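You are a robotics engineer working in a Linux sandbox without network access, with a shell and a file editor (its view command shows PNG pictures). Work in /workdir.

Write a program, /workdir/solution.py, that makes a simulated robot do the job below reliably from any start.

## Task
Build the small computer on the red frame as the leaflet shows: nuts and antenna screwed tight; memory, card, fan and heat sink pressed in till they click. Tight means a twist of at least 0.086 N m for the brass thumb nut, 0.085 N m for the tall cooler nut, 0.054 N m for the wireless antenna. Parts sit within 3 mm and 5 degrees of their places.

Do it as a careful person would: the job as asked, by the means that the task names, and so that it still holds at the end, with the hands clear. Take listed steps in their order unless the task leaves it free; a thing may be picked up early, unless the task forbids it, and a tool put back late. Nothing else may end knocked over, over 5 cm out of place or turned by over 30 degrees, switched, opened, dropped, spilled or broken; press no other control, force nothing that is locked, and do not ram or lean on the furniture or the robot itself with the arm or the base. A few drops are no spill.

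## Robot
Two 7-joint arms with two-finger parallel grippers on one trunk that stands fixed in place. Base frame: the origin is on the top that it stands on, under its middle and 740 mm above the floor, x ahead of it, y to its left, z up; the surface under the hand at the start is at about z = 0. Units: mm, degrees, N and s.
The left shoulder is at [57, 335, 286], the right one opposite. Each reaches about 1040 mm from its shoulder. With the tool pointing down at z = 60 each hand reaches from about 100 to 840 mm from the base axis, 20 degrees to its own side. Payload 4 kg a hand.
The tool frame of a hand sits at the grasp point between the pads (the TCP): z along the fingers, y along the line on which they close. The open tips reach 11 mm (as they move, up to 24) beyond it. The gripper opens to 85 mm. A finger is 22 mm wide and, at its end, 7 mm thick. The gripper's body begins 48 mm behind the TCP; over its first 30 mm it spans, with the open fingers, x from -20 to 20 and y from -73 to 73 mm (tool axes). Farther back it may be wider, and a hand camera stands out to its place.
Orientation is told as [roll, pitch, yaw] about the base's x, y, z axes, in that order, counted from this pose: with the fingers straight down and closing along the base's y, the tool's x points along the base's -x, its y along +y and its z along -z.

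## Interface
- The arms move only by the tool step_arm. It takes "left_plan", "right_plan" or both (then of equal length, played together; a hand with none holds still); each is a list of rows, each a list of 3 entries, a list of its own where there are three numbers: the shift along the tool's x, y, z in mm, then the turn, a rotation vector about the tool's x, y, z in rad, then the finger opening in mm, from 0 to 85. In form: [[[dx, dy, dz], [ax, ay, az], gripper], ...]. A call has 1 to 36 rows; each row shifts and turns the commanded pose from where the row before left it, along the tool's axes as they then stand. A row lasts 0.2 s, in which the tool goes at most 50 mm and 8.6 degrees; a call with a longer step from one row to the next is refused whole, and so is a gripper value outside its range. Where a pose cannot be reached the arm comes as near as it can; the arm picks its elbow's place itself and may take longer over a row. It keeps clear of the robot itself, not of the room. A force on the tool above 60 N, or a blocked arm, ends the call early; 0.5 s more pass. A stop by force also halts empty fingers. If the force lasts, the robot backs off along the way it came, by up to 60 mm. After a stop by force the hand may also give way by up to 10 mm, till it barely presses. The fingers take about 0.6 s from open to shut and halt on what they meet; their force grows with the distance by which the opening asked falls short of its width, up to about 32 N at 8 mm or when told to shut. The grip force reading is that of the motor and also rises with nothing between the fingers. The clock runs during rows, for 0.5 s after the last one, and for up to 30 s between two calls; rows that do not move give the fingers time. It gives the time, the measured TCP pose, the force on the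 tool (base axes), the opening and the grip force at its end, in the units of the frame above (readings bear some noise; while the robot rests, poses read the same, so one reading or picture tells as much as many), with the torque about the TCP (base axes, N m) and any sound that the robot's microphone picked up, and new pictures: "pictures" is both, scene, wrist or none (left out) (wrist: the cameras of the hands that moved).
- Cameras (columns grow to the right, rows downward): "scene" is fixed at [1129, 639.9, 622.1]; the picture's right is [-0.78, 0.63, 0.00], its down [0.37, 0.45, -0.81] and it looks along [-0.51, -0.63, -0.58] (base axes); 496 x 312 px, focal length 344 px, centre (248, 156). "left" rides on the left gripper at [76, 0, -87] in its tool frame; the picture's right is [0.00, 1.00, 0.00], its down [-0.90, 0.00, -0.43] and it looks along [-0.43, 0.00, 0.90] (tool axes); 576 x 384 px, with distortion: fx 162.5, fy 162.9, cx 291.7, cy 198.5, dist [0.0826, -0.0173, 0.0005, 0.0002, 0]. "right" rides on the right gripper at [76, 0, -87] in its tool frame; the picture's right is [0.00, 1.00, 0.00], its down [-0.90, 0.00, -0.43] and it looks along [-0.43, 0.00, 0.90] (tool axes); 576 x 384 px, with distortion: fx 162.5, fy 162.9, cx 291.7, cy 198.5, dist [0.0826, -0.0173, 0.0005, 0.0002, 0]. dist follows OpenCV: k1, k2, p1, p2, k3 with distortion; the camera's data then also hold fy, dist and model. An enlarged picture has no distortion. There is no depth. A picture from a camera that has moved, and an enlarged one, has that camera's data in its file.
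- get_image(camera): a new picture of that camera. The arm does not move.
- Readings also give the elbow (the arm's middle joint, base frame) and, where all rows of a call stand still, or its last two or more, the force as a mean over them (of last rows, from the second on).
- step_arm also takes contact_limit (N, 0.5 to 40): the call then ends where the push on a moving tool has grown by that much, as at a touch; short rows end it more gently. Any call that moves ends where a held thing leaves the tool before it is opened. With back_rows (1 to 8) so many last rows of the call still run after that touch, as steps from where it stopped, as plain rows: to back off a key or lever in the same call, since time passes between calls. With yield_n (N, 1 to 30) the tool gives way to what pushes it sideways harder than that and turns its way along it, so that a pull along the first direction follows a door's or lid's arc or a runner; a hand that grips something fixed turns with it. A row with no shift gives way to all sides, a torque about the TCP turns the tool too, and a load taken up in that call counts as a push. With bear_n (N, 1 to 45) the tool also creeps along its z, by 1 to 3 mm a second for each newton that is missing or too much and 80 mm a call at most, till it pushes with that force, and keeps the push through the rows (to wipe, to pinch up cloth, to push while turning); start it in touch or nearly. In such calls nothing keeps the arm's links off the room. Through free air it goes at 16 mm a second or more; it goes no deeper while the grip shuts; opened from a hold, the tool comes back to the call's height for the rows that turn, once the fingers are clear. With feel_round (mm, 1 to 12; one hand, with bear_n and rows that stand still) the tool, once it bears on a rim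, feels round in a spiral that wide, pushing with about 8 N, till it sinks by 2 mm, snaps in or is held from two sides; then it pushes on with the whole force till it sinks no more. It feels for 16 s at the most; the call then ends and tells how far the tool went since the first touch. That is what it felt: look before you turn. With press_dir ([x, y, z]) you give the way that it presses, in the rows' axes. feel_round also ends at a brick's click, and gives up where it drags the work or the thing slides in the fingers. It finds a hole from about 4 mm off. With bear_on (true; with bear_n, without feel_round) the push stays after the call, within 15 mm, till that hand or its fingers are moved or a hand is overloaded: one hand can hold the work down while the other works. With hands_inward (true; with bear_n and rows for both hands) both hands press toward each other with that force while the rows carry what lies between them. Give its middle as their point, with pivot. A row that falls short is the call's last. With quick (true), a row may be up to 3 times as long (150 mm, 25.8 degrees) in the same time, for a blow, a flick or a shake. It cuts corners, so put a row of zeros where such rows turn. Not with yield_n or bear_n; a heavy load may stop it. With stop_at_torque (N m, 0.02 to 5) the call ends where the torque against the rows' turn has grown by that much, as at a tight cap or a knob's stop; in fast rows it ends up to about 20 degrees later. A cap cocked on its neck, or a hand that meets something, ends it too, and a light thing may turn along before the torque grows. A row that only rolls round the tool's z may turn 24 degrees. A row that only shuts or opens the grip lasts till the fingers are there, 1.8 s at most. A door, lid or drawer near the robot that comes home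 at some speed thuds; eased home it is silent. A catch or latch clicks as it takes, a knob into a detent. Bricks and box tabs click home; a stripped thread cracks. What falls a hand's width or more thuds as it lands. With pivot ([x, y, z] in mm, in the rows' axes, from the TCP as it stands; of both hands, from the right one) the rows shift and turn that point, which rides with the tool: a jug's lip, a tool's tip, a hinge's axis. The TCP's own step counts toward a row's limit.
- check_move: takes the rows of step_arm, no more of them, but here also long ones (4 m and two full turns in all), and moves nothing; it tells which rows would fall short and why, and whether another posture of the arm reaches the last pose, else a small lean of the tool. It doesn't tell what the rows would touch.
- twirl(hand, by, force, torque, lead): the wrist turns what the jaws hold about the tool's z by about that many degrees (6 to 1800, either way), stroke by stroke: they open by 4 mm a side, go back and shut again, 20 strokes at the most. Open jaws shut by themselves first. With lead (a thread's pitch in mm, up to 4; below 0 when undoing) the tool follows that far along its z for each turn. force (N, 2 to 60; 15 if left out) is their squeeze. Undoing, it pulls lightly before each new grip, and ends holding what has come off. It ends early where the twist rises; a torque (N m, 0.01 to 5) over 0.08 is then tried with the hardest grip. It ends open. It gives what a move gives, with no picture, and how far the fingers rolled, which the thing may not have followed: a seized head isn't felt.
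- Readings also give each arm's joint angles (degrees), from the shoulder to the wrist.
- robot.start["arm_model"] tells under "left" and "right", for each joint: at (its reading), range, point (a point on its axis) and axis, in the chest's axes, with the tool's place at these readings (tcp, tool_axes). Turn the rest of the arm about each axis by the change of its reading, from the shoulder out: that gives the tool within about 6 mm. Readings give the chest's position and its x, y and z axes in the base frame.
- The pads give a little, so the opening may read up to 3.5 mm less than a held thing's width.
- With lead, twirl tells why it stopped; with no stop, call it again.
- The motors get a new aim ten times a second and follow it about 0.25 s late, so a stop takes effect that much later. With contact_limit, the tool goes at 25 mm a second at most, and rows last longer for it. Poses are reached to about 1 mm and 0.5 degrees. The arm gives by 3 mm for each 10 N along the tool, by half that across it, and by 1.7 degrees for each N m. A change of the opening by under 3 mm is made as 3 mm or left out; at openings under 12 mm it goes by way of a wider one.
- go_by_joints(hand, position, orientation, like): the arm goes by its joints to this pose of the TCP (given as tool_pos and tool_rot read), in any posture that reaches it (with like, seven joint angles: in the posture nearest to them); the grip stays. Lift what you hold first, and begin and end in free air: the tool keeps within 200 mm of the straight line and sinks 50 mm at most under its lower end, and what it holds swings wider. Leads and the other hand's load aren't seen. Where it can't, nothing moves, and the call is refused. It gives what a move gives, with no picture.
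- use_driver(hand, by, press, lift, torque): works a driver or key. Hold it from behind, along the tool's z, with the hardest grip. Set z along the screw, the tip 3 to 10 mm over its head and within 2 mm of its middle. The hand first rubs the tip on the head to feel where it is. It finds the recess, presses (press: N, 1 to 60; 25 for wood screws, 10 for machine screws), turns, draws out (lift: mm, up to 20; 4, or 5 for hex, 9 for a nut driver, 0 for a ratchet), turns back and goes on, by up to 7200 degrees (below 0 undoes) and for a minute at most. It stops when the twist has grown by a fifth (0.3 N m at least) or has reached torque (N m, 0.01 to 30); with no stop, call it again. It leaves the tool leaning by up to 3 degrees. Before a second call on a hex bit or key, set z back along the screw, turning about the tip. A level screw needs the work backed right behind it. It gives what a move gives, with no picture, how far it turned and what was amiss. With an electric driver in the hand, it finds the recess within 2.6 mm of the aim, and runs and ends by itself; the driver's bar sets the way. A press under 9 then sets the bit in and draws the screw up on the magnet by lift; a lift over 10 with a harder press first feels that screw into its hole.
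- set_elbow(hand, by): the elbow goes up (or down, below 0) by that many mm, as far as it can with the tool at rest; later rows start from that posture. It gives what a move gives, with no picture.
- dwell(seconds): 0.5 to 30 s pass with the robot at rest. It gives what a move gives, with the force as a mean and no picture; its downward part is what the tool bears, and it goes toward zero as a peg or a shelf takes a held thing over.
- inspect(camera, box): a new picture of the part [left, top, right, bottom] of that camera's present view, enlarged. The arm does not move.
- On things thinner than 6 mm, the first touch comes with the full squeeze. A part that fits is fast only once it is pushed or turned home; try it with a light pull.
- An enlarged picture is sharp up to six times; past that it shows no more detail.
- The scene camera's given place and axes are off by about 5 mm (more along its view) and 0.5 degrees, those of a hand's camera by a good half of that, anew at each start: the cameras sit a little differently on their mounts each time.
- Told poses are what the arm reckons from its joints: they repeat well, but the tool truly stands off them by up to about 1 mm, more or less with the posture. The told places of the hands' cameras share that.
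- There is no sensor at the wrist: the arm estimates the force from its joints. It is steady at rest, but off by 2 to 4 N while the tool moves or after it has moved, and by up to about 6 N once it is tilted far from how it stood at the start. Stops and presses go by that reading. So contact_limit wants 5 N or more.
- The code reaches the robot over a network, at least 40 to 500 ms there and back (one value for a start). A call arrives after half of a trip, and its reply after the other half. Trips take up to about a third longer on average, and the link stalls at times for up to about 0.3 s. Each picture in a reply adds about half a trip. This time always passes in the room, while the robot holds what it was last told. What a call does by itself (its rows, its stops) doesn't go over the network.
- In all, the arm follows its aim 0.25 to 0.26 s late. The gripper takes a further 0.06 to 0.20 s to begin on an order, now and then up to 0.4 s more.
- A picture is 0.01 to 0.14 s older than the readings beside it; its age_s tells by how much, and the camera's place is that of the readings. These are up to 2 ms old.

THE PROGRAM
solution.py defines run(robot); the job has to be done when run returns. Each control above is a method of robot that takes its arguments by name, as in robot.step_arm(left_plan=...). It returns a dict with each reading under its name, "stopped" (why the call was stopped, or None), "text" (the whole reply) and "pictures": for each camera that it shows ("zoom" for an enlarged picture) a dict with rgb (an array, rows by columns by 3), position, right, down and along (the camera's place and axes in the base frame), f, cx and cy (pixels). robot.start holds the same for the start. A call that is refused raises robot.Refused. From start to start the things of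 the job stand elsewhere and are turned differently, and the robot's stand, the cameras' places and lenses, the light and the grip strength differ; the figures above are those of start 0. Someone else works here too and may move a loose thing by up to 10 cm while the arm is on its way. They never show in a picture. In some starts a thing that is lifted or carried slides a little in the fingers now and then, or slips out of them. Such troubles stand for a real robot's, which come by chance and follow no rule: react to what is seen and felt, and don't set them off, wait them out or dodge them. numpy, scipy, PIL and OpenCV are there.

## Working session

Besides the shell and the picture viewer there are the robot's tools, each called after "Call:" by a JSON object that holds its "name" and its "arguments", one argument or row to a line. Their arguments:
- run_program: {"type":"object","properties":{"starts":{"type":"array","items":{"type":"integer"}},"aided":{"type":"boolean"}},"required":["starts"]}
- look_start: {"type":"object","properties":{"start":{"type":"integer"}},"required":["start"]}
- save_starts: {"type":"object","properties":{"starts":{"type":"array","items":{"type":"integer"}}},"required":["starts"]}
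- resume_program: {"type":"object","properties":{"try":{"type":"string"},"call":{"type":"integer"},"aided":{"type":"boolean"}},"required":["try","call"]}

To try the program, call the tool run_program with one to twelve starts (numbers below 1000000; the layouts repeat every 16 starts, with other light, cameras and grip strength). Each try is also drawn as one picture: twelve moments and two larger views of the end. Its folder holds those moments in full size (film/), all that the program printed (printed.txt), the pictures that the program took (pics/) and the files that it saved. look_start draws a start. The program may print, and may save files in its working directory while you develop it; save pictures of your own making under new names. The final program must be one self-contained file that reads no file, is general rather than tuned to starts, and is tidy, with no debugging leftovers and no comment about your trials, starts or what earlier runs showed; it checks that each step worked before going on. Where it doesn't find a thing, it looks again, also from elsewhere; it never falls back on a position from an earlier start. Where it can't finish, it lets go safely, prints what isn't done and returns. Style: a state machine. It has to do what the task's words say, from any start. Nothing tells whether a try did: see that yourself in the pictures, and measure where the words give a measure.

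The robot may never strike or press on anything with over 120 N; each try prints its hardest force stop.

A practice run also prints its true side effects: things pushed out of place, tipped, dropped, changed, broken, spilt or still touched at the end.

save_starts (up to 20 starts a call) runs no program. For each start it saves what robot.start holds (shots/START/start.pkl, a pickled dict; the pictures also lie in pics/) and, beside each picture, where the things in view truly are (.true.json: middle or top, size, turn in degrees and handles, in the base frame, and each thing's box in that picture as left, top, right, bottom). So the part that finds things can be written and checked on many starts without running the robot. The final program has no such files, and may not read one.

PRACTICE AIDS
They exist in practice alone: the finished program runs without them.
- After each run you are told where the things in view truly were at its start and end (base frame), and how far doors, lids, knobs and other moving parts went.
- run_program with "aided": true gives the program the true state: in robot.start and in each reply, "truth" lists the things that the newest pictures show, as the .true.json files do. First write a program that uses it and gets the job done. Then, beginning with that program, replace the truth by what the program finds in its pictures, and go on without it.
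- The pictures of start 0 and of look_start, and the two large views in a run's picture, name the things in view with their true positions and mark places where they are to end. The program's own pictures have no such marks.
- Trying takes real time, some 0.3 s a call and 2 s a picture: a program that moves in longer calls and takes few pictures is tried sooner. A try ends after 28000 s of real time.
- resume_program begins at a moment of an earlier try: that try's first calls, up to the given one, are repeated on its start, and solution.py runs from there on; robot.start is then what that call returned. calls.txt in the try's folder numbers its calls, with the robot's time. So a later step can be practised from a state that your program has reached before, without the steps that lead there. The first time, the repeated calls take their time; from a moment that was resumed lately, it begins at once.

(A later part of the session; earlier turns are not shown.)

```bash
cd /workdir && ls && cat subsets.txt && cat build.sh && wc -l src/*.py && cat y1.py
```

```text
__pycache__
ba.py
bn.py
build.sh
cal4.pkl
calres.pkl
calres2.pkl
dev.py
dev_head.py
dq.py
dr.py
ds.py
ds2.py
dv.py
e1.py
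e2.py
e3.py
ed.py
h1.py
h2.py
lg.py
lib0.py
m1.pkl
m1.py
m2.pkl
m2.py
m3.pkl
m3.py
m4.py
m5.py
m6.py
m7.py
m8.py
meas.py
mock.py
mont.py
pics
runs
sets.py
shots
solution.py
src
src_017
src_018
src_020
src_old
start0
subsets.txt
t1.py
t10.py
t11.py
t12.py
t13.py
t14.py
t15.py
t16.py
t17.py
t18.py
t19.py
t2.py
t20.py
t21.py
t22.py
t23.py
t24.py
t25.py
t26.py
t27.py
t28.py
t29.py
t3.py
t30.py
t31.py
t32.py
t33.py
t34.py
t35.py
t36.py
t37.py
t38.py
t39.py
t4.py
t40.py
t41.py
t42.py
t43.py
t44.py
t45.py
t46.py
t47.py
t48.py
t49.py
t5.py
t50.py
t51.py
t52.py
t6.py
t60.py
t61.py
t62.py
t63.py
t64.py
t65.py
t66.py
t67.py
t68.py
t69.py
t7.py
t70.py
t71.py
t72.py
t73.py
t74.py
t75.py
t76.py
t77.py
t78.py
t8.py
t9.py
t_close.py
t_collect.py
v
x1.py
x2.py
x3.py
x4.py
x5.py
x60.py
x61.py
y1.py
{'minutes':82,'setbacks':5}
#!/bin/sh
cd /workdir
if [ -n "$1" ]; then cat src/*.py dev_head.py $1 > solution.py; else cat src/*.py > solution.py; fi
python3 -m py_compile solution.py
   299 src/a_geom.py
   293 src/b_shapes.py
   186 src/c_view.py
   277 src/d_tint.py
   160 src/d_trace.py
   273 src/e_arm.py
   198 src/f_kinds.py
   311 src/g_plan.py
    98 src/h_find.py
   340 src/i_scout.py
   380 src/j_build.py
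  2815 total

START=int(os.getcwd().split('start')[-1]) if 'start' in os.getcwd() else 0
SUBSETS=eval(open('/workdir/subsets.txt').read())
def run(robot):
    w=Watched(robot,1500,SUBSETS['minutes']); B=Builder(w); sc=B.scout; D=open('D.pkl','wb'); pics=[0]; t00=time.time()
    if START in SUBSETS: B.steps=[STEPS[k] for k in SUBSETS[START]]
    B.MOST_SETBACKS=SUBSETS.get('setbacks',7)
    look=Arm.look
    def numbered(a,box): v=look(a,box); v.n=pics[0]; pics[0]+=1; return v
    Arm.look=numbered
    def snap():
        b=B.bench; tag=lambda t:(t.kind.name if t.kind else 'leaflet' if t.shape is LEAFLET else 'holder '+next(k.name for k in KINDS if k.holder is t.shape),t.pose,b.fixtures.index(t.holder) if t.holder else None)
        return dict(frame=b.frame.pose,mat=b.mat and b.mat.pose,fixtures=[tag(t) for t in b.fixtures],loose=[tag(t) for t in b.loose],mounted=[tag(t) for t in b.mounted])
    bare=lambda vs:[{k:x for k,x in frozen(v).items() if k!='rgb'} for v in vs]
    def record(**k): pickle.dump(dict(k,truth=w.truth,call=w.n),D); D.flush()
    def wrap(name,f): real=getattr(sc,name); setattr(sc,name,lambda *a,**k:f(real,*a,**k))
    def match(real,t,vs,**k):
        s0,p=snap(),t.pose; r=real(t,vs,**k); record(f='match',bench=s0,kind=t.kind.name,pose=p,views=bare(vs),out=t.pose,ok=r,k=k)
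        w.say('  MATCH',t.kind.name,bool(r),'pic',vs[0].n,'%.2f'%worth[0],t.middle,true_error(w,t)); return r
    def confirm(real,t,v,*a):
        s0,p=snap(),t.pose; r=real(t,v,*a); record(f='confirm',bench=s0,kind=t.kind.name,pose=p,views=bare([v]),out=t.pose,ok=r)
        w.say('  CONFIRM',r,'pic',v.n,'moved',gap(p,t.pose),true_error(w,t)); return r
    def follow(real,l,v):
        p,s=l.pose,l.marks; real(l,v); record(f='follow',kind=l.part.kind.name,pose=p,marks=s,width=l.grip.widths[0],views=bare([v]),out=l.pose)
        w.say('  FOLLOW pic',v.n,'first' if s is None else 'slid %.1f %.1f'%apart(inverse(p),inverse(l.pose)),'NO MARKS'*(l.marks is None),true_error(w,l.part))
    def align(real,vs,pt,host=None):
        s0,p=snap(),B.bench.frame.pose; r=real(vs,pt,host); record(f='align',bench=s0,point=pt,views=bare(vs),out=B.bench.frame.pose,ok=r)
        w.say('  ALIGN',r,'pic',vs[0].n,'sup %.2f'%last[0],'by',carry(B.bench.frame.pose@inverse(p),pt)-pt,'frame',gap(np.eye(4),B.bench.frame.pose)[[0,1,2,5]],*[true_error(w,t) for t in B.bench.mounted[:1]]); return r
    def candidates(real,kind,*a,**k):
        r=real(kind,*a,**k); keep,w.truth=w.truth,list(w.seen.values()); w.say('  CAND',kind.name,[('%.2f'%c,carry(p,kind.shape.middle).round().tolist(),true_error(w,Thing(kind.shape,p,kind))[:18]) for p,c in r]); w.truth=keep; return r
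    for n,f in dict(match=match,confirm=confirm,follow=follow,align=align,candidates=candidates).items(): wrap(n,f)
    last=[0]; adj=adjust
    def noted(*a): r=adj(*a); last[0]=r[1]; return r
    globals()['adjust']=noted
    worth=[0]; stl=settle
    def settled(*a): r=stl(*a); worth[0]=r[1]; return r
    globals()['settle']=settled
    def spy(name):
        real=getattr(Builder,name)
        def f(*a):
            w.say('==',name,B.steps and B.step.kind.name,'t%.0f real %.0f'%(w.t,time.time()-t00),*a[1:2]*(name=='set_back'))
            if name=='let_go' and B.steps: w.say('  HEIGHT %.1f'%(B.part.pose[2,3]-B.bench.seat(B.step)[2,3]),'rest',B.step.rest,B.arm.heard)
            try: r=real(B,*a)
            except (Trouble,w.Refused): raise
            except Exception as e: w.say(traceback.format_exc()); print(traceback.format_exc()[-300:]); raise Trouble('BUG')
            if name=='set_back' and r is None and len(B.steps)>1 and B.step.kind not in(MOTHERBOARD,COOLER):
                print('SKIPPED',B.step.kind.name)
                try: B.unload()
                except Trouble as e: print('unload',e); return None
                B.steps.pop(0); B.setbacks=[]; B.part=None; return B.choose
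            return r
        f.__name__=name; setattr(B,name,f)
    for n in 'prepare survey choose locate pick fasten carry put_down pass_on line_up seat let_go verify press screw mount set_back recover'.split(): spy(n)
    try: B.run()
    except Watchdog: print('WATCHDOG at',B.steps and B.step.kind.name,len(B.steps),'left')
    except Exception: print(traceback.format_exc()[-400:])
    import resource; print('t %.0f real %.0f cpu %.0f rss %d pics %d'%(w.t,time.time()-t00,time.process_time(),resource.getrusage(0).ru_maxrss/1e3,pics[0]))
```

```bash
cd /workdir && cp -r src src_022 && ./build.sh y1.py
```

```text
(no output)
```

Call:
{"name": "run_program", "arguments": {
  "starts": [81,82,83,84,85,86,88,89,91,93,94,95],
  "aided": true
}}

```text
start 81: the program ran to its end; ended at 1757 s after 615 calls; force stops 0; side effects: none; picture: runs/022_start81/film.png
truly, at the start (base frame, mm): small power supply middle [629.0, 435.0, 26.0], turned -105.0 degrees; mini motherboard middle [675.0, -245.0, 46.0], turned 90.0 degrees; processor chip middle [730.0, 420.0, 19.0], turned 90.0 degrees; copper cooler block middle [515.0, -330.0, 19.0], turned 90.0 degrees; storage drive middle [490.0, 250.0, 56.0], turned 90.0 degrees; storage drive middle [490.0, 355.0, 56.0], turned 90.0 degrees; brass thumb nut middle [468.0, 423.0, 14.0], turned 142.0 degrees; brass thumb nut middle [403.0, 321.0, 8.0], turned 119.0 degrees; tall cooler nut middle [485.0, 95.0, 25.0], turned 90.0 degrees; tall cooler nut middle [485.0, 155.0, 25.0], turned 90.0 degrees; memory module middle [685.0, 230.0, 25.0], turned 90.0 degrees; memory module middle [685.0, 275.0, 25.0], turned 90.0 degrees; cooler fan middle [549.0, -207.0, 14.0], turned -70.0 degrees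; chipset heat sink middle [426.0, 5.0, 9.0], turned -90.0 degrees; slim graphics card middle [485.0, -25.0, 38.0], turned 90.0 degrees; wireless antenna middle [545.0, 425.0, 35.0], turned 90.0 degrees
truly, at the end (base frame, mm): small power supply middle [593.0, 134.0, 34.0], turned -90.0 degrees; mini motherboard middle [636.0, -14.0, 44.0], turned 90.0 degrees; processor chip middle [611.0, -18.0, 32.0], turned 90.0 degrees; copper cooler block middle [611.0, -18.0, 48.0], turned 90.0 degrees; storage drive middle [717.0, 134.0, 64.0], turned 90.0 degrees; storage drive middle [678.0, 134.0, 64.0], turned 90.0 degrees; brass thumb nut middle [710.0, 61.0, 34.0], turned -95.0 degrees; brass thumb nut middle [560.0, -89.0, 34.0], turned -116.0 degrees; tall cooler nut middle [651.0, -19.0, 56.0], turned -65.0 degrees; tall cooler nut middle [571.0, -19.0, 56.0], turned 14.0 degrees; memory module middle [623.0, 32.0, 46.0], turned 90.0 degrees; memory module middle [686.0, 257.0, 14.0], turned -90.0 degrees; cooler fan middle [611.0, -18.0, 64.0], turned -90.0 degrees; chipset heat sink middle [672.0, -54.0, 35.0], turned -90.0 degrees; slim graphics card middle [703.0, -24.0, 58.0], turned 90.0 degrees; wireless antenna middle [606.0, -88.0, 85.0], turned 68.0 degrees
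memory module, line_up: it slipped out of the fingers
memory module, locate: it is gone from where it was
memory module, pick: there is no way to take hold of it
memory module, pick: there is no way to take hold of it
memory module, pick: there is no way to take hold of it
memory module, pick: there is no way to take hold of it
SKIPPED memory module
The computer is built.
t 1757 real 2894 cpu 179 rss 222 pics 192

start 82: the program ran to its end; ended at 1875 s after 616 calls; force stops 0; side effects: none; picture: runs/022_start82/film.png
truly, at the start (base frame, mm): small power supply middle [700.0, 250.0, 26.0], turned 90.0 degrees; mini motherboard middle [675.0, -345.0, 46.0], turned 90.0 degrees; processor chip middle [730.0, 320.0, 19.0], turned 90.0 degrees; copper cooler block middle [515.0, -430.0, 19.0], turned 90.0 degrees; storage drive middle [490.0, 150.0, 56.0], turned 90.0 degrees; storage drive middle [490.0, 255.0, 56.0], turned 90.0 degrees; brass thumb nut middle [442.0, 258.0, 7.0], turned -94.0 degrees; brass thumb nut middle [516.0, 289.0, 14.0], turned 91.0 degrees; tall cooler nut middle [485.0, -5.0, 25.0], turned 90.0 degrees; tall cooler nut middle [485.0, 55.0, 25.0], turned 90.0 degrees; memory module middle [685.0, 130.0, 25.0], turned 90.0 degrees; memory module middle [685.0, 175.0, 25.0], turned 90.0 degrees; cooler fan middle [449.0, -343.0, 12.0], turned -89.0 degrees; chipset heat sink middle [509.0, -118.0, 15.0], turned 172.0 degrees; slim graphics card middle [469.0, -209.0, 14.0], turned 3.0 degrees; wireless antenna middle [545.0, 325.0, 35.0], turned 90.0 degrees
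truly, at the end (base frame, mm): small power supply middle [593.0, 33.0, 34.0], turned 90.0 degrees; mini motherboard middle [635.0, -115.0, 44.0], turned 90.0 degrees; processor chip middle [610.0, -120.0, 32.0], turned 90.0 degrees; copper cooler block middle [611.0, -120.0, 48.0], turned 91.0 degrees; storage drive middle [718.0, 34.0, 64.0], turned 90.0 degrees; storage drive middle [677.0, 33.0, 64.0], turned 90.0 degrees; brass thumb nut middle [560.0, -190.0, 34.0], turned 98.0 degrees; tall cooler nut middle [650.0, -120.0, 56.0], turned -12.0 degrees; tall cooler nut middle [570.0, -120.0, 57.0], turned -167.0 degrees; memory module middle [622.0, -69.0, 45.0], turned 90.0 degrees; memory module middle [622.0, -44.0, 45.0], turned 90.0 degrees; cooler fan middle [611.0, -120.0, 64.0], turned -89.0 degrees; chipset heat sink middle [671.0, -155.0, 35.0], turned -90.0 degrees; slim graphics card middle [702.0, -125.0, 58.0], turned 90.0 degrees; wireless antenna middle [605.0, -189.0, 85.0], turned -43.0 degrees; black video plug middle [389.0, -550.0, 6.0], turned 0.0 degrees
processor, seat: it does not go in
The computer is built.
t 1875 real 3137 cpu 180 rss 223 pics 185

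start 83: the program ran to its end; ended at 2032 s after 694 calls; force stops 0; side effects: none; picture: runs/022_start83/film.png
truly, at the start (base frame, mm): small power supply middle [677.0, 392.0, 26.0], turned 19.0 degrees; mini motherboard middle [725.0, -295.0, 46.0], turned 90.0 degrees; processor chip middle [780.0, 370.0, 19.0], turned 90.0 degrees; copper cooler block middle [565.0, -380.0, 19.0], turned 90.0 degrees; storage drive middle [540.0, 200.0, 56.0], turned 90.0 degrees; storage drive middle [540.0, 305.0, 56.0], turned 90.0 degrees; brass thumb nut middle [816.0, 266.0, 14.0], turned -167.0 degrees; brass thumb nut middle [545.0, 403.0, 14.0], turned -20.0 degrees; tall cooler nut middle [535.0, 45.0, 25.0], turned 90.0 degrees; tall cooler nut middle [535.0, 105.0, 25.0], turned 90.0 degrees; memory module middle [735.0, 180.0, 25.0], turned 90.0 degrees; memory module middle [735.0, 225.0, 25.0], turned 90.0 degrees; cooler fan middle [602.0, -300.0, 14.0], turned -88.0 degrees; chipset heat sink middle [500.0, -315.0, 13.0], turned -5.0 degrees; slim graphics card middle [479.0, -219.0, 8.0], turned -89.0 degrees; wireless antenna middle [595.0, 375.0, 35.0], turned 90.0 degrees
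truly, at the end (base frame, mm): small power supply middle [643.0, 83.0, 34.0], turned 90.0 degrees; mini motherboard middle [685.0, -65.0, 44.0], turned 90.0 degrees; processor chip middle [660.0, -69.0, 32.0], turned 90.0 degrees; copper cooler block middle [661.0, -70.0, 48.0], turned 90.0 degrees; storage drive middle [767.0, 82.0, 64.0], turned 89.0 degrees; storage drive middle [728.0, 82.0, 64.0], turned 90.0 degrees; brass thumb nut middle [609.0, -139.0, 34.0], turned 124.0 degrees; brass thumb nut middle [760.0, 10.0, 34.0], turned 31.0 degrees; tall cooler nut middle [700.0, -70.0, 56.0], turned -107.0 degrees; tall cooler nut middle [620.0, -69.0, 57.0], turned -141.0 degrees; memory module middle [673.0, -18.0, 45.0], turned 90.0 degrees; memory module middle [673.0, 5.0, 45.0], turned 89.0 degrees; cooler fan middle [661.0, -70.0, 64.0], turned -90.0 degrees; chipset heat sink middle [721.0, -105.0, 35.0], turned 90.0 degrees; slim graphics card middle [752.0, -75.0, 58.0], turned 90.0 degrees; wireless antenna middle [655.0, -138.0, 85.0], turned -27.0 degrees
motherboard, seat: it does not go in
heat sink, locate: it is gone from where it was
processor, seat: it does not go in
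processor, seat: it does not go in
processor, seat: it does not go in
processor, seat: it does not go in
The computer is built.
t 2032 real 3504 cpu 189 rss 226 pics 203

start 84: the program ran to its end; ended at 1710 s after 576 calls; force stops 0; side effects: none; picture: runs/022_start84/film.png
truly, at the start (base frame, mm): small power supply middle [650.0, 300.0, 26.0], turned 90.0 degrees; mini motherboard middle [625.0, -295.0, 46.0], turned 90.0 degrees; processor chip middle [680.0, 370.0, 19.0], turned 90.0 degrees; copper cooler block middle [465.0, -380.0, 19.0], turned 90.0 degrees; storage drive middle [440.0, 200.0, 56.0], turned 90.0 degrees; storage drive middle [440.0, 305.0, 56.0], turned 90.0 degrees; brass thumb nut middle [574.0, 320.0, 14.0], turned 84.0 degrees; tall cooler nut middle [435.0, 45.0, 25.0], turned 90.0 degrees; tall cooler nut middle [435.0, 105.0, 25.0], turned 90.0 degrees; memory module middle [635.0, 180.0, 25.0], turned 90.0 degrees; memory module middle [635.0, 225.0, 25.0], turned 90.0 degrees; cooler fan middle [419.0, -279.0, 14.0], turned 58.0 degrees; chipset heat sink middle [578.0, -188.0, 15.0], turned 142.0 degrees; slim graphics card middle [357.0, -145.0, 8.0], turned -83.0 degrees; wireless antenna middle [495.0, 375.0, 35.0], turned 90.0 degrees; blue work mat middle [565.0, -15.0, 13.0], turned 90.0 degrees
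truly, at the end (base frame, mm): small power supply middle [543.0, 81.0, 34.0], turned 90.0 degrees; mini motherboard middle [586.0, -67.0, 44.0], turned 90.0 degrees; processor chip middle [560.0, -71.0, 32.0], turned 90.0 degrees; copper cooler block middle [561.0, -72.0, 48.0], turned 89.0 degrees; storage drive middle [668.0, 81.0, 64.0], turned 90.0 degrees; storage drive middle [628.0, 81.0, 64.0], turned 90.0 degrees; brass thumb nut middle [661.0, 9.0, 34.0], turned 78.0 degrees; brass thumb nut middle [511.0, -141.0, 34.0], turned 122.0 degrees; tall cooler nut middle [601.0, -72.0, 56.0], turned -67.0 degrees; tall cooler nut middle [521.0, -72.0, 57.0], turned 113.0 degrees; memory module middle [572.0, -21.0, 45.0], turned 90.0 degrees; memory module middle [572.0, 3.0, 45.0], turned 91.0 degrees; cooler fan middle [561.0, -72.0, 64.0], turned 0.0 degrees; chipset heat sink middle [622.0, -107.0, 35.0], turned -90.0 degrees; slim graphics card middle [652.0, -76.0, 58.0], turned 90.0 degrees; wireless antenna middle [556.0, -141.0, 85.0], turned -45.0 degrees
The computer is built.
t 1710 real 3076 cpu 172 rss 229 pics 171

start 85: the program ran to its end; ended at 1735 s after 638 calls; force stops 0; side effects: none; picture: runs/022_start85/film.png
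truly, at the start (base frame, mm): small power supply middle [750.0, 300.0, 26.0], turned 90.0 degrees; mini motherboard middle [725.0, -295.0, 46.0], turned 90.0 degrees; processor chip middle [780.0, 370.0, 19.0], turned 90.0 degrees; copper cooler block middle [565.0, -380.0, 19.0], turned 90.0 degrees; storage drive middle [540.0, 200.0, 56.0], turned 90.0 degrees; storage drive middle [540.0, 305.0, 56.0], turned 90.0 degrees; brass thumb nut middle [677.0, 303.0, 14.0], turned -85.0 degrees; brass thumb nut middle [839.0, 300.0, 7.0], turned 91.0 degrees; tall cooler nut middle [535.0, 45.0, 25.0], turned 90.0 degrees; tall cooler nut middle [535.0, 105.0, 25.0], turned 90.0 degrees; memory module middle [735.0, 180.0, 25.0], turned 90.0 degrees; memory module middle [735.0, 225.0, 25.0], turned 90.0 degrees; cooler fan middle [501.0, -232.0, 13.0], turned 156.0 degrees; chipset heat sink middle [576.0, -297.0, 15.0], turned -61.0 degrees; slim graphics card middle [497.0, -118.0, 36.0], turned 63.0 degrees; wireless antenna middle [595.0, 375.0, 35.0], turned 90.0 degrees
truly, at the end (base frame, mm): small power supply middle [643.0, 84.0, 34.0], turned 90.0 degrees; mini motherboard middle [684.0, -65.0, 43.0], turned 90.0 degrees; processor chip middle [659.0, -70.0, 32.0], turned 90.0 degrees; copper cooler block middle [660.0, -70.0, 48.0], turned 89.0 degrees; storage drive middle [767.0, 83.0, 64.0], turned 90.0 degrees; storage drive middle [727.0, 83.0, 64.0], turned 90.0 degrees; brass thumb nut middle [609.0, -139.0, 34.0], turned -142.0 degrees; brass thumb nut middle [760.0, 11.0, 34.0], turned 28.0 degrees; tall cooler nut middle [699.0, -70.0, 56.0], turned -82.0 degrees; tall cooler nut middle [619.0, -70.0, 57.0], turned 124.0 degrees; memory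 module middle [671.0, -19.0, 45.0], turned 90.0 degrees; memory module middle [672.0, 5.0, 45.0], turned 90.0 degrees; cooler fan middle [661.0, -70.0, 64.0], turned 179.0 degrees; chipset heat sink middle [720.0, -105.0, 35.0], turned 90.0 degrees; slim graphics card middle [751.0, -75.0, 58.0], turned 90.0 degrees; wireless antenna middle [654.0, -139.0, 85.0], turned 111.0 degrees
brass thumb nut, verify: it is not to be seen in its place
brass thumb nut, locate: it is gone from where it was
The computer is built.
t 1735 real 2988 cpu 191 rss 218 pics 196

start 86: the program ran to its end; ended at 1885 s after 629 calls; force stops 0; side effects: none; picture: runs/022_start86/film.png
truly, at the start (base frame, mm): small power supply middle [700.0, 250.0, 26.0], turned 90.0 degrees; mini motherboard middle [675.0, -345.0, 46.0], turned 90.0 degrees; processor chip middle [730.0, 320.0, 19.0], turned 90.0 degrees; copper cooler block middle [515.0, -430.0, 19.0], turned 90.0 degrees; storage drive middle [490.0, 150.0, 56.0], turned 90.0 degrees; storage drive middle [490.0, 255.0, 56.0], turned 90.0 degrees; brass thumb nut middle [442.0, 239.0, 7.0], turned 80.0 degrees; brass thumb nut middle [566.0, 370.0, 7.0], turned 177.0 degrees; tall cooler nut middle [485.0, -5.0, 25.0], turned 90.0 degrees; tall cooler nut middle [485.0, 55.0, 25.0], turned 90.0 degrees; memory module middle [685.0, 130.0, 25.0], turned 90.0 degrees; memory module middle [685.0, 175.0, 25.0], turned 90.0 degrees; cooler fan middle [400.0, -378.0, 8.0], turned -79.0 degrees; chipset heat sink middle [419.0, -160.0, 9.0], turned -177.0 degrees; slim graphics card middle [462.0, -260.0, 14.0], turned 83.0 degrees; wireless antenna middle [545.0, 325.0, 35.0], turned 90.0 degrees
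truly, at the end (base frame, mm): small power supply middle [593.0, 33.0, 34.0], turned 89.0 degrees; mini motherboard middle [634.0, -115.0, 43.0], turned 89.0 degrees; processor chip middle [609.0, -119.0, 32.0], turned 89.0 degrees; copper cooler block middle [610.0, -119.0, 48.0], turned 89.0 degrees; storage drive middle [717.0, 32.0, 64.0], turned 90.0 degrees; storage drive middle [677.0, 32.0, 64.0], turned 90.0 degrees; brass thumb nut middle [559.0, -189.0, 34.0], turned -145.0 degrees; brass thumb nut middle [709.0, -40.0, 34.0], turned -52.0 degrees; tall cooler nut middle [649.0, -120.0, 56.0], turned 112.0 degrees; tall cooler nut middle [569.0, -119.0, 57.0], turned 124.0 degrees; memory module middle [622.0, -69.0, 45.0], turned 90.0 degrees; memory module middle [622.0, -45.0, 45.0], turned 90.0 degrees; cooler fan middle [610.0, -119.0, 64.0], turned -91.0 degrees; chipset heat sink middle [670.0, -155.0, 35.0], turned -91.0 degrees; slim graphics card middle [701.0, -126.0, 58.0], turned 90.0 degrees; wireless antenna middle [604.0, -189.0, 85.0], turned 111.0 degrees
processor, seat: it does not go in
processor, verify: it sits 3.2 mm aside, 1.7 mm high and 5 degrees off
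The computer is built.
t 1884 real 2992 cpu 173 rss 223 pics 189

start 88: the program ran to its end; ended at 1921 s after 648 calls; force stops 0; side effects: none; picture: runs/022_start88/film.png
truly, at the start (base frame, mm): small power supply middle [676.0, 329.0, 26.0], turned 157.0 degrees; mini motherboard middle [725.0, -295.0, 46.0], turned 90.0 degrees; processor chip middle [780.0, 370.0, 19.0], turned 90.0 degrees; copper cooler block middle [565.0, -380.0, 19.0], turned 90.0 degrees; storage drive middle [540.0, 200.0, 56.0], turned 90.0 degrees; storage drive middle [540.0, 305.0, 56.0], turned 90.0 degrees; brass thumb nut middle [629.0, 425.0, 7.0], turned 179.0 degrees; brass thumb nut middle [513.0, 316.0, 14.0], turned -72.0 degrees; tall cooler nut middle [535.0, 45.0, 25.0], turned 90.0 degrees; tall cooler nut middle [535.0, 105.0, 25.0], turned 90.0 degrees; memory module middle [735.0, 180.0, 25.0], turned 90.0 degrees; memory module middle [735.0, 225.0, 25.0], turned 90.0 degrees; cooler fan middle [541.0, -261.0, 14.0], turned -13.0 degrees; chipset heat sink middle [470.0, -242.0, 9.0], turned -45.0 degrees; slim graphics card middle [535.0, -75.0, 38.0], turned 90.0 degrees; wireless antenna middle [595.0, 375.0, 35.0], turned 90.0 degrees
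truly, at the end (base frame, mm): small power supply middle [637.0, 85.0, 34.0], turned 91.0 degrees; mini motherboard middle [683.0, -63.0, 44.0], turned 91.0 degrees; processor chip middle [657.0, -68.0, 32.0], turned 91.0 degrees; copper cooler block middle [659.0, -69.0, 48.0], turned 91.0 degrees; storage drive middle [762.0, 87.0, 64.0], turned 91.0 degrees; storage drive middle [722.0, 86.0, 64.0], turned 92.0 degrees; brass thumb nut middle [756.0, 14.0, 34.0], turned -124.0 degrees; brass thumb nut middle [610.0, -139.0, 34.0], turned -108.0 degrees; tall cooler nut middle [698.0, -68.0, 56.0], turned -115.0 degrees; tall cooler nut middle [618.0, -69.0, 57.0], turned 152.0 degrees; memory module middle [669.0, -17.0, 45.0], turned 91.0 degrees; memory module middle [669.0, 7.0, 45.0], turned 91.0 degrees; cooler fan middle [659.0, -69.0, 64.0], turned 1.0 degrees; chipset heat sink middle [719.0, -102.0, 35.0], turned 91.0 degrees; slim graphics card middle [750.0, -72.0, 58.0], turned 91.0 degrees; wireless antenna middle [654.0, -137.0, 85.0], turned 111.0 degrees
brass thumb nut, seat: it does not go in
brass thumb nut, carry: it cannot be put anywhere as it is held
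drive, line_up: it slipped out of the fingers
drive, locate: it is gone from where it was
The computer is built.
t 1920 real 3102 cpu 184 rss 220 pics 200

start 89: the program ran to its end; ended at 1674 s after 619 calls; force stops 0; side effects: none; picture: runs/022_start89/film.png
truly, at the start (base frame, mm): small power supply middle [700.0, 250.0, 26.0], turned 90.0 degrees; mini motherboard middle [675.0, -345.0, 46.0], turned 90.0 degrees; processor chip middle [730.0, 320.0, 19.0], turned 90.0 degrees; copper cooler block middle [515.0, -430.0, 19.0], turned 90.0 degrees; storage drive middle [490.0, 150.0, 56.0], turned 90.0 degrees; storage drive middle [490.0, 255.0, 56.0], turned 90.0 degrees; brass thumb nut middle [671.0, 326.0, 14.0], turned -175.0 degrees; brass thumb nut middle [600.0, 373.0, 8.0], turned 27.0 degrees; tall cooler nut middle [485.0, -5.0, 25.0], turned 90.0 degrees; tall cooler nut middle [485.0, 55.0, 25.0], turned 90.0 degrees; memory module middle [685.0, 130.0, 25.0], turned 90.0 degrees; memory module middle [685.0, 175.0, 25.0], turned 90.0 degrees; cooler fan middle [407.0, -321.0, 8.0], turned 117.0 degrees; chipset heat sink middle [498.0, -225.0, 15.0], turned 155.0 degrees; slim graphics card middle [485.0, -125.0, 38.0], turned 90.0 degrees; wireless antenna middle [545.0, 325.0, 35.0], turned 90.0 degrees
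truly, at the end (base frame, mm): small power supply middle [593.0, 33.0, 34.0], turned 90.0 degrees; mini motherboard middle [635.0, -115.0, 44.0], turned 90.0 degrees; processor chip middle [610.0, -119.0, 32.0], turned 90.0 degrees; copper cooler block middle [611.0, -121.0, 48.0], turned 90.0 degrees; storage drive middle [718.0, 34.0, 64.0], turned 90.0 degrees; storage drive middle [678.0, 33.0, 64.0], turned 90.0 degrees; brass thumb nut middle [560.0, -189.0, 34.0], turned 7.0 degrees; brass thumb nut middle [710.0, -40.0, 34.0], turned 28.0 degrees; tall cooler nut middle [650.0, -120.0, 56.0], turned 114.0 degrees; tall cooler nut middle [570.0, -120.0, 57.0], turned 28.0 degrees; memory module middle [622.0, -69.0, 45.0], turned 90.0 degrees; memory module middle [622.0, -45.0, 45.0], turned 90.0 degrees; cooler fan middle [611.0, -121.0, 64.0], turned 91.0 degrees; chipset heat sink middle [671.0, -155.0, 35.0], turned -90.0 degrees; slim graphics card middle [702.0, -125.0, 58.0], turned 90.0 degrees; wireless antenna middle [605.0, -189.0, 85.0], turned -67.0 degrees
brass thumb nut, line_up: it slipped out of the fingers
processor, pick: the fingers did not shut on it
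The computer is built.
t 1674 real 3004 cpu 179 rss 216 pics 185

start 91: the program ran to its end; ended at 1707 s after 628 calls; force stops 0; side effects: none; picture: runs/022_start91/film.png
truly, at the start (base frame, mm): small power supply middle [750.0, 300.0, 26.0], turned 90.0 degrees; mini motherboard middle [725.0, -295.0, 46.0], turned 90.0 degrees; processor chip middle [780.0, 370.0, 19.0], turned 90.0 degrees; copper cooler block middle [565.0, -380.0, 19.0], turned 90.0 degrees; storage drive middle [540.0, 200.0, 56.0], turned 90.0 degrees; storage drive middle [540.0, 305.0, 56.0], turned 90.0 degrees; brass thumb nut middle [482.0, 416.0, 8.0], turned 113.0 degrees; brass thumb nut middle [547.0, 388.0, 14.0], turned 140.0 degrees; tall cooler nut middle [535.0, 45.0, 25.0], turned 90.0 degrees; tall cooler nut middle [535.0, 105.0, 25.0], turned 90.0 degrees; memory module middle [735.0, 180.0, 25.0], turned 90.0 degrees; memory module middle [735.0, 225.0, 25.0], turned 90.0 degrees; cooler fan middle [497.0, -278.0, 12.0], turned -33.0 degrees; chipset heat sink middle [615.0, -321.0, 15.0], turned -13.0 degrees; slim graphics card middle [468.0, -140.0, 16.0], turned -103.0 degrees; wireless antenna middle [595.0, 375.0, 35.0], turned 90.0 degrees
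truly, at the end (base frame, mm): small power supply middle [644.0, 84.0, 34.0], turned 90.0 degrees; mini motherboard middle [686.0, -65.0, 43.0], turned 90.0 degrees; processor chip middle [661.0, -70.0, 32.0], turned 90.0 degrees; copper cooler block middle [662.0, -70.0, 48.0], turned 91.0 degrees; storage drive middle [767.0, 84.0, 64.0], turned 90.0 degrees; storage drive middle [728.0, 83.0, 64.0], turned 90.0 degrees; brass thumb nut middle [761.0, 11.0, 34.0], turned -33.0 degrees; brass thumb nut middle [611.0, -140.0, 34.0], turned 149.0 degrees; tall cooler nut middle [702.0, -70.0, 56.0], turned -107.0 degrees; tall cooler nut middle [621.0, -70.0, 57.0], turned -61.0 degrees; memory module middle [673.0, -19.0, 45.0], turned 90.0 degrees; memory module middle [673.0, 5.0, 45.0], turned 90.0 degrees; cooler fan middle [662.0, -70.0, 64.0], turned 1.0 degrees; chipset heat sink middle [722.0, -105.0, 35.0], turned 91.0 degrees; slim graphics card middle [753.0, -75.0, 58.0], turned 90.0 degrees; wireless antenna middle [657.0, -139.0, 85.0], turned 115.0 degrees
processor, seat: it does not go in
processor, verify: it sits 3.9 mm aside, 2.0 mm high and 5 degrees off
The computer is built.
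t 1707 real 3096 cpu 175 rss 212 pics 187

start 93: the program ran to its end; ended at 1997 s after 667 calls; force stops 0; side effects: none; picture: runs/022_start93/film.png
truly, at the start (base frame, mm): small power supply middle [750.0, 300.0, 26.0], turned 90.0 degrees; mini motherboard middle [725.0, -295.0, 46.0], turned 90.0 degrees; processor chip middle [780.0, 370.0, 19.0], turned 90.0 degrees; copper cooler block middle [565.0, -380.0, 19.0], turned 90.0 degrees; storage drive middle [540.0, 200.0, 56.0], turned 90.0 degrees; storage drive middle [540.0, 305.0, 56.0], turned 90.0 degrees; brass thumb nut middle [488.0, 316.0, 7.0], turned -95.0 degrees; brass thumb nut middle [627.0, 424.0, 7.0], turned 177.0 degrees; tall cooler nut middle [535.0, 45.0, 25.0], turned 90.0 degrees; tall cooler nut middle [535.0, 105.0, 25.0], turned 90.0 degrees; memory module middle [735.0, 180.0, 25.0], turned 90.0 degrees; memory module middle [735.0, 225.0, 25.0], turned 90.0 degrees; cooler fan middle [597.0, -282.0, 14.0], turned -103.0 degrees; chipset heat sink middle [513.0, -174.0, 15.0], turned 167.0 degrees; slim graphics card middle [535.0, -75.0, 38.0], turned 90.0 degrees; wireless antenna middle [595.0, 375.0, 35.0], turned 90.0 degrees
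truly, at the end (base frame, mm): small power supply middle [643.0, 83.0, 34.0], turned 89.0 degrees; mini motherboard middle [685.0, -66.0, 44.0], turned 90.0 degrees; processor chip middle [660.0, -70.0, 32.0], turned 90.0 degrees; copper cooler block middle [661.0, -72.0, 48.0], turned 90.0 degrees; storage drive middle [767.0, 82.0, 64.0], turned 90.0 degrees; storage drive middle [727.0, 82.0, 64.0], turned 90.0 degrees; brass thumb nut middle [610.0, -140.0, 34.0], turned 145.0 degrees; brass thumb nut middle [760.0, 10.0, 34.0], turned 146.0 degrees; tall cooler nut middle [700.0, -71.0, 56.0], turned -109.0 degrees; tall cooler nut middle [620.0, -70.0, 57.0], turned -69.0 degrees; memory module middle [673.0, -20.0, 45.0], turned 90.0 degrees; memory module middle [673.0, 4.0, 45.0], turned 89.0 degrees; cooler fan middle [662.0, -72.0, 64.0], turned -90.0 degrees; chipset heat sink middle [721.0, -106.0, 35.0], turned 90.0 degrees; slim graphics card middle [752.0, -76.0, 58.0], turned 90.0 degrees; wireless antenna middle [655.0, -140.0, 85.0], turned 120.0 degrees
brass thumb nut, verify: it sits 10.5 mm aside, 0.7 mm high and 0 degrees off
brass thumb nut, line_up: it slipped out of the fingers
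heat sink, put_down: it slipped out of the fingers
antenna, line_up: it slipped out of the fingers
The computer is built.
t 1997 real 3277 cpu 212 rss 232 pics 204

start 94: the program ran to its end; ended at 1550 s after 573 calls; force stops 0; side effects: none; picture: runs/022_start94/film.png
truly, at the start (base frame, mm): small power supply middle [694.0, 394.0, 26.0], turned 164.0 degrees; mini motherboard middle [725.0, -295.0, 46.0], turned 90.0 degrees; processor chip middle [780.0, 370.0, 19.0], turned 90.0 degrees; copper cooler block middle [565.0, -380.0, 19.0], turned 90.0 degrees; storage drive middle [540.0, 200.0, 56.0], turned 90.0 degrees; storage drive middle [540.0, 305.0, 56.0], turned 90.0 degrees; brass thumb nut middle [687.0, 303.0, 14.0], turned -140.0 degrees; brass thumb nut middle [480.0, 396.0, 8.0], turned -116.0 degrees; tall cooler nut middle [535.0, 45.0, 25.0], turned 90.0 degrees; tall cooler nut middle [535.0, 105.0, 25.0], turned 90.0 degrees; memory module middle [735.0, 180.0, 25.0], turned 90.0 degrees; memory module middle [735.0, 225.0, 25.0], turned 90.0 degrees; cooler fan middle [513.0, -301.0, 14.0], turned 179.0 degrees; chipset heat sink middle [602.0, -190.0, 15.0], turned -110.0 degrees; slim graphics card middle [530.0, -237.0, 14.0], turned 159.0 degrees; wireless antenna middle [595.0, 375.0, 35.0], turned 90.0 degrees
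truly, at the end (base frame, mm): small power supply middle [643.0, 83.0, 34.0], turned 90.0 degrees; mini motherboard middle [685.0, -65.0, 43.0], turned 90.0 degrees; processor chip middle [660.0, -70.0, 32.0], turned 90.0 degrees; copper cooler block middle [661.0, -70.0, 48.0], turned 90.0 degrees; storage drive middle [768.0, 82.0, 64.0], turned 90.0 degrees; storage drive middle [728.0, 82.0, 64.0], turned 90.0 degrees; brass thumb nut middle [610.0, -140.0, 34.0], turned 124.0 degrees; brass thumb nut middle [760.0, 10.0, 34.0], turned -119.0 degrees; tall cooler nut middle [700.0, -71.0, 56.0], turned -105.0 degrees; tall cooler nut middle [620.0, -70.0, 57.0], turned 175.0 degrees; memory module middle [673.0, -19.0, 45.0], turned 90.0 degrees; memory module middle [673.0, 5.0, 45.0], turned 90.0 degrees; cooler fan middle [662.0, -70.0, 64.0], turned -90.0 degrees; chipset heat sink middle [721.0, -106.0, 35.0], turned -91.0 degrees; slim graphics card middle [752.0, -76.0, 58.0], turned 90.0 degrees; wireless antenna middle [655.0, -139.0, 85.0], turned -15.0 degrees
The computer is built.
t 1550 real 2680 cpu 161 rss 221 pics 171

start 95: the program ran to its end; ended at 1766 s after 596 calls; force stops 0; side effects: none; picture: runs/022_start95/film.png
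truly, at the start (base frame, mm): small power supply middle [650.0, 300.0, 26.0], turned 90.0 degrees; mini motherboard middle [625.0, -295.0, 46.0], turned 90.0 degrees; processor chip middle [680.0, 370.0, 19.0], turned 90.0 degrees; copper cooler block middle [465.0, -380.0, 19.0], turned 90.0 degrees; storage drive middle [440.0, 200.0, 56.0], turned 90.0 degrees; storage drive middle [440.0, 305.0, 56.0], turned 90.0 degrees; brass thumb nut middle [420.0, 422.0, 7.0], turned 180.0 degrees; brass thumb nut middle [597.0, 428.0, 8.0], turned 122.0 degrees; tall cooler nut middle [435.0, 45.0, 25.0], turned 90.0 degrees; tall cooler nut middle [435.0, 105.0, 25.0], turned 90.0 degrees; memory module middle [635.0, 180.0, 25.0], turned 90.0 degrees; memory module middle [635.0, 225.0, 25.0], turned 90.0 degrees; cooler fan middle [399.0, -246.0, 13.0], turned -117.0 degrees; chipset heat sink middle [516.0, -217.0, 15.0], turned 102.0 degrees; slim graphics card middle [382.0, -106.0, 12.0], turned -91.0 degrees; wireless antenna middle [495.0, 375.0, 35.0], turned 90.0 degrees
truly, at the end (base frame, mm): small power supply middle [543.0, 83.0, 34.0], turned 90.0 degrees; mini motherboard middle [585.0, -65.0, 43.0], turned 90.0 degrees; processor chip middle [559.0, -70.0, 32.0], turned 90.0 degrees; copper cooler block middle [560.0, -71.0, 48.0], turned 90.0 degrees; storage drive middle [668.0, 82.0, 64.0], turned 90.0 degrees; storage drive middle [628.0, 83.0, 64.0], turned 90.0 degrees; brass thumb nut middle [510.0, -140.0, 34.0], turned 6.0 degrees; brass thumb nut middle [660.0, 10.0, 34.0], turned 12.0 degrees; tall cooler nut middle [600.0, -70.0, 56.0], turned 24.0 degrees; tall cooler nut middle [520.0, -70.0, 57.0], turned -4.0 degrees; memory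 module middle [572.0, -19.0, 45.0], turned 90.0 degrees; memory module middle [572.0, 5.0, 45.0], turned 89.0 degrees; cooler fan middle [560.0, -71.0, 64.0], turned -90.0 degrees; chipset heat sink middle [621.0, -105.0, 35.0], turned 90.0 degrees; slim graphics card middle [652.0, -75.0, 58.0], turned 90.0 degrees; wireless antenna middle [555.0, -139.0, 85.0], turned -29.0 degrees
cooler, pick: it is not where it was
cooler, locate: it is gone from where it was
The computer is built.
t 1766 real 3140 cpu 176 rss 214 pics 180
```

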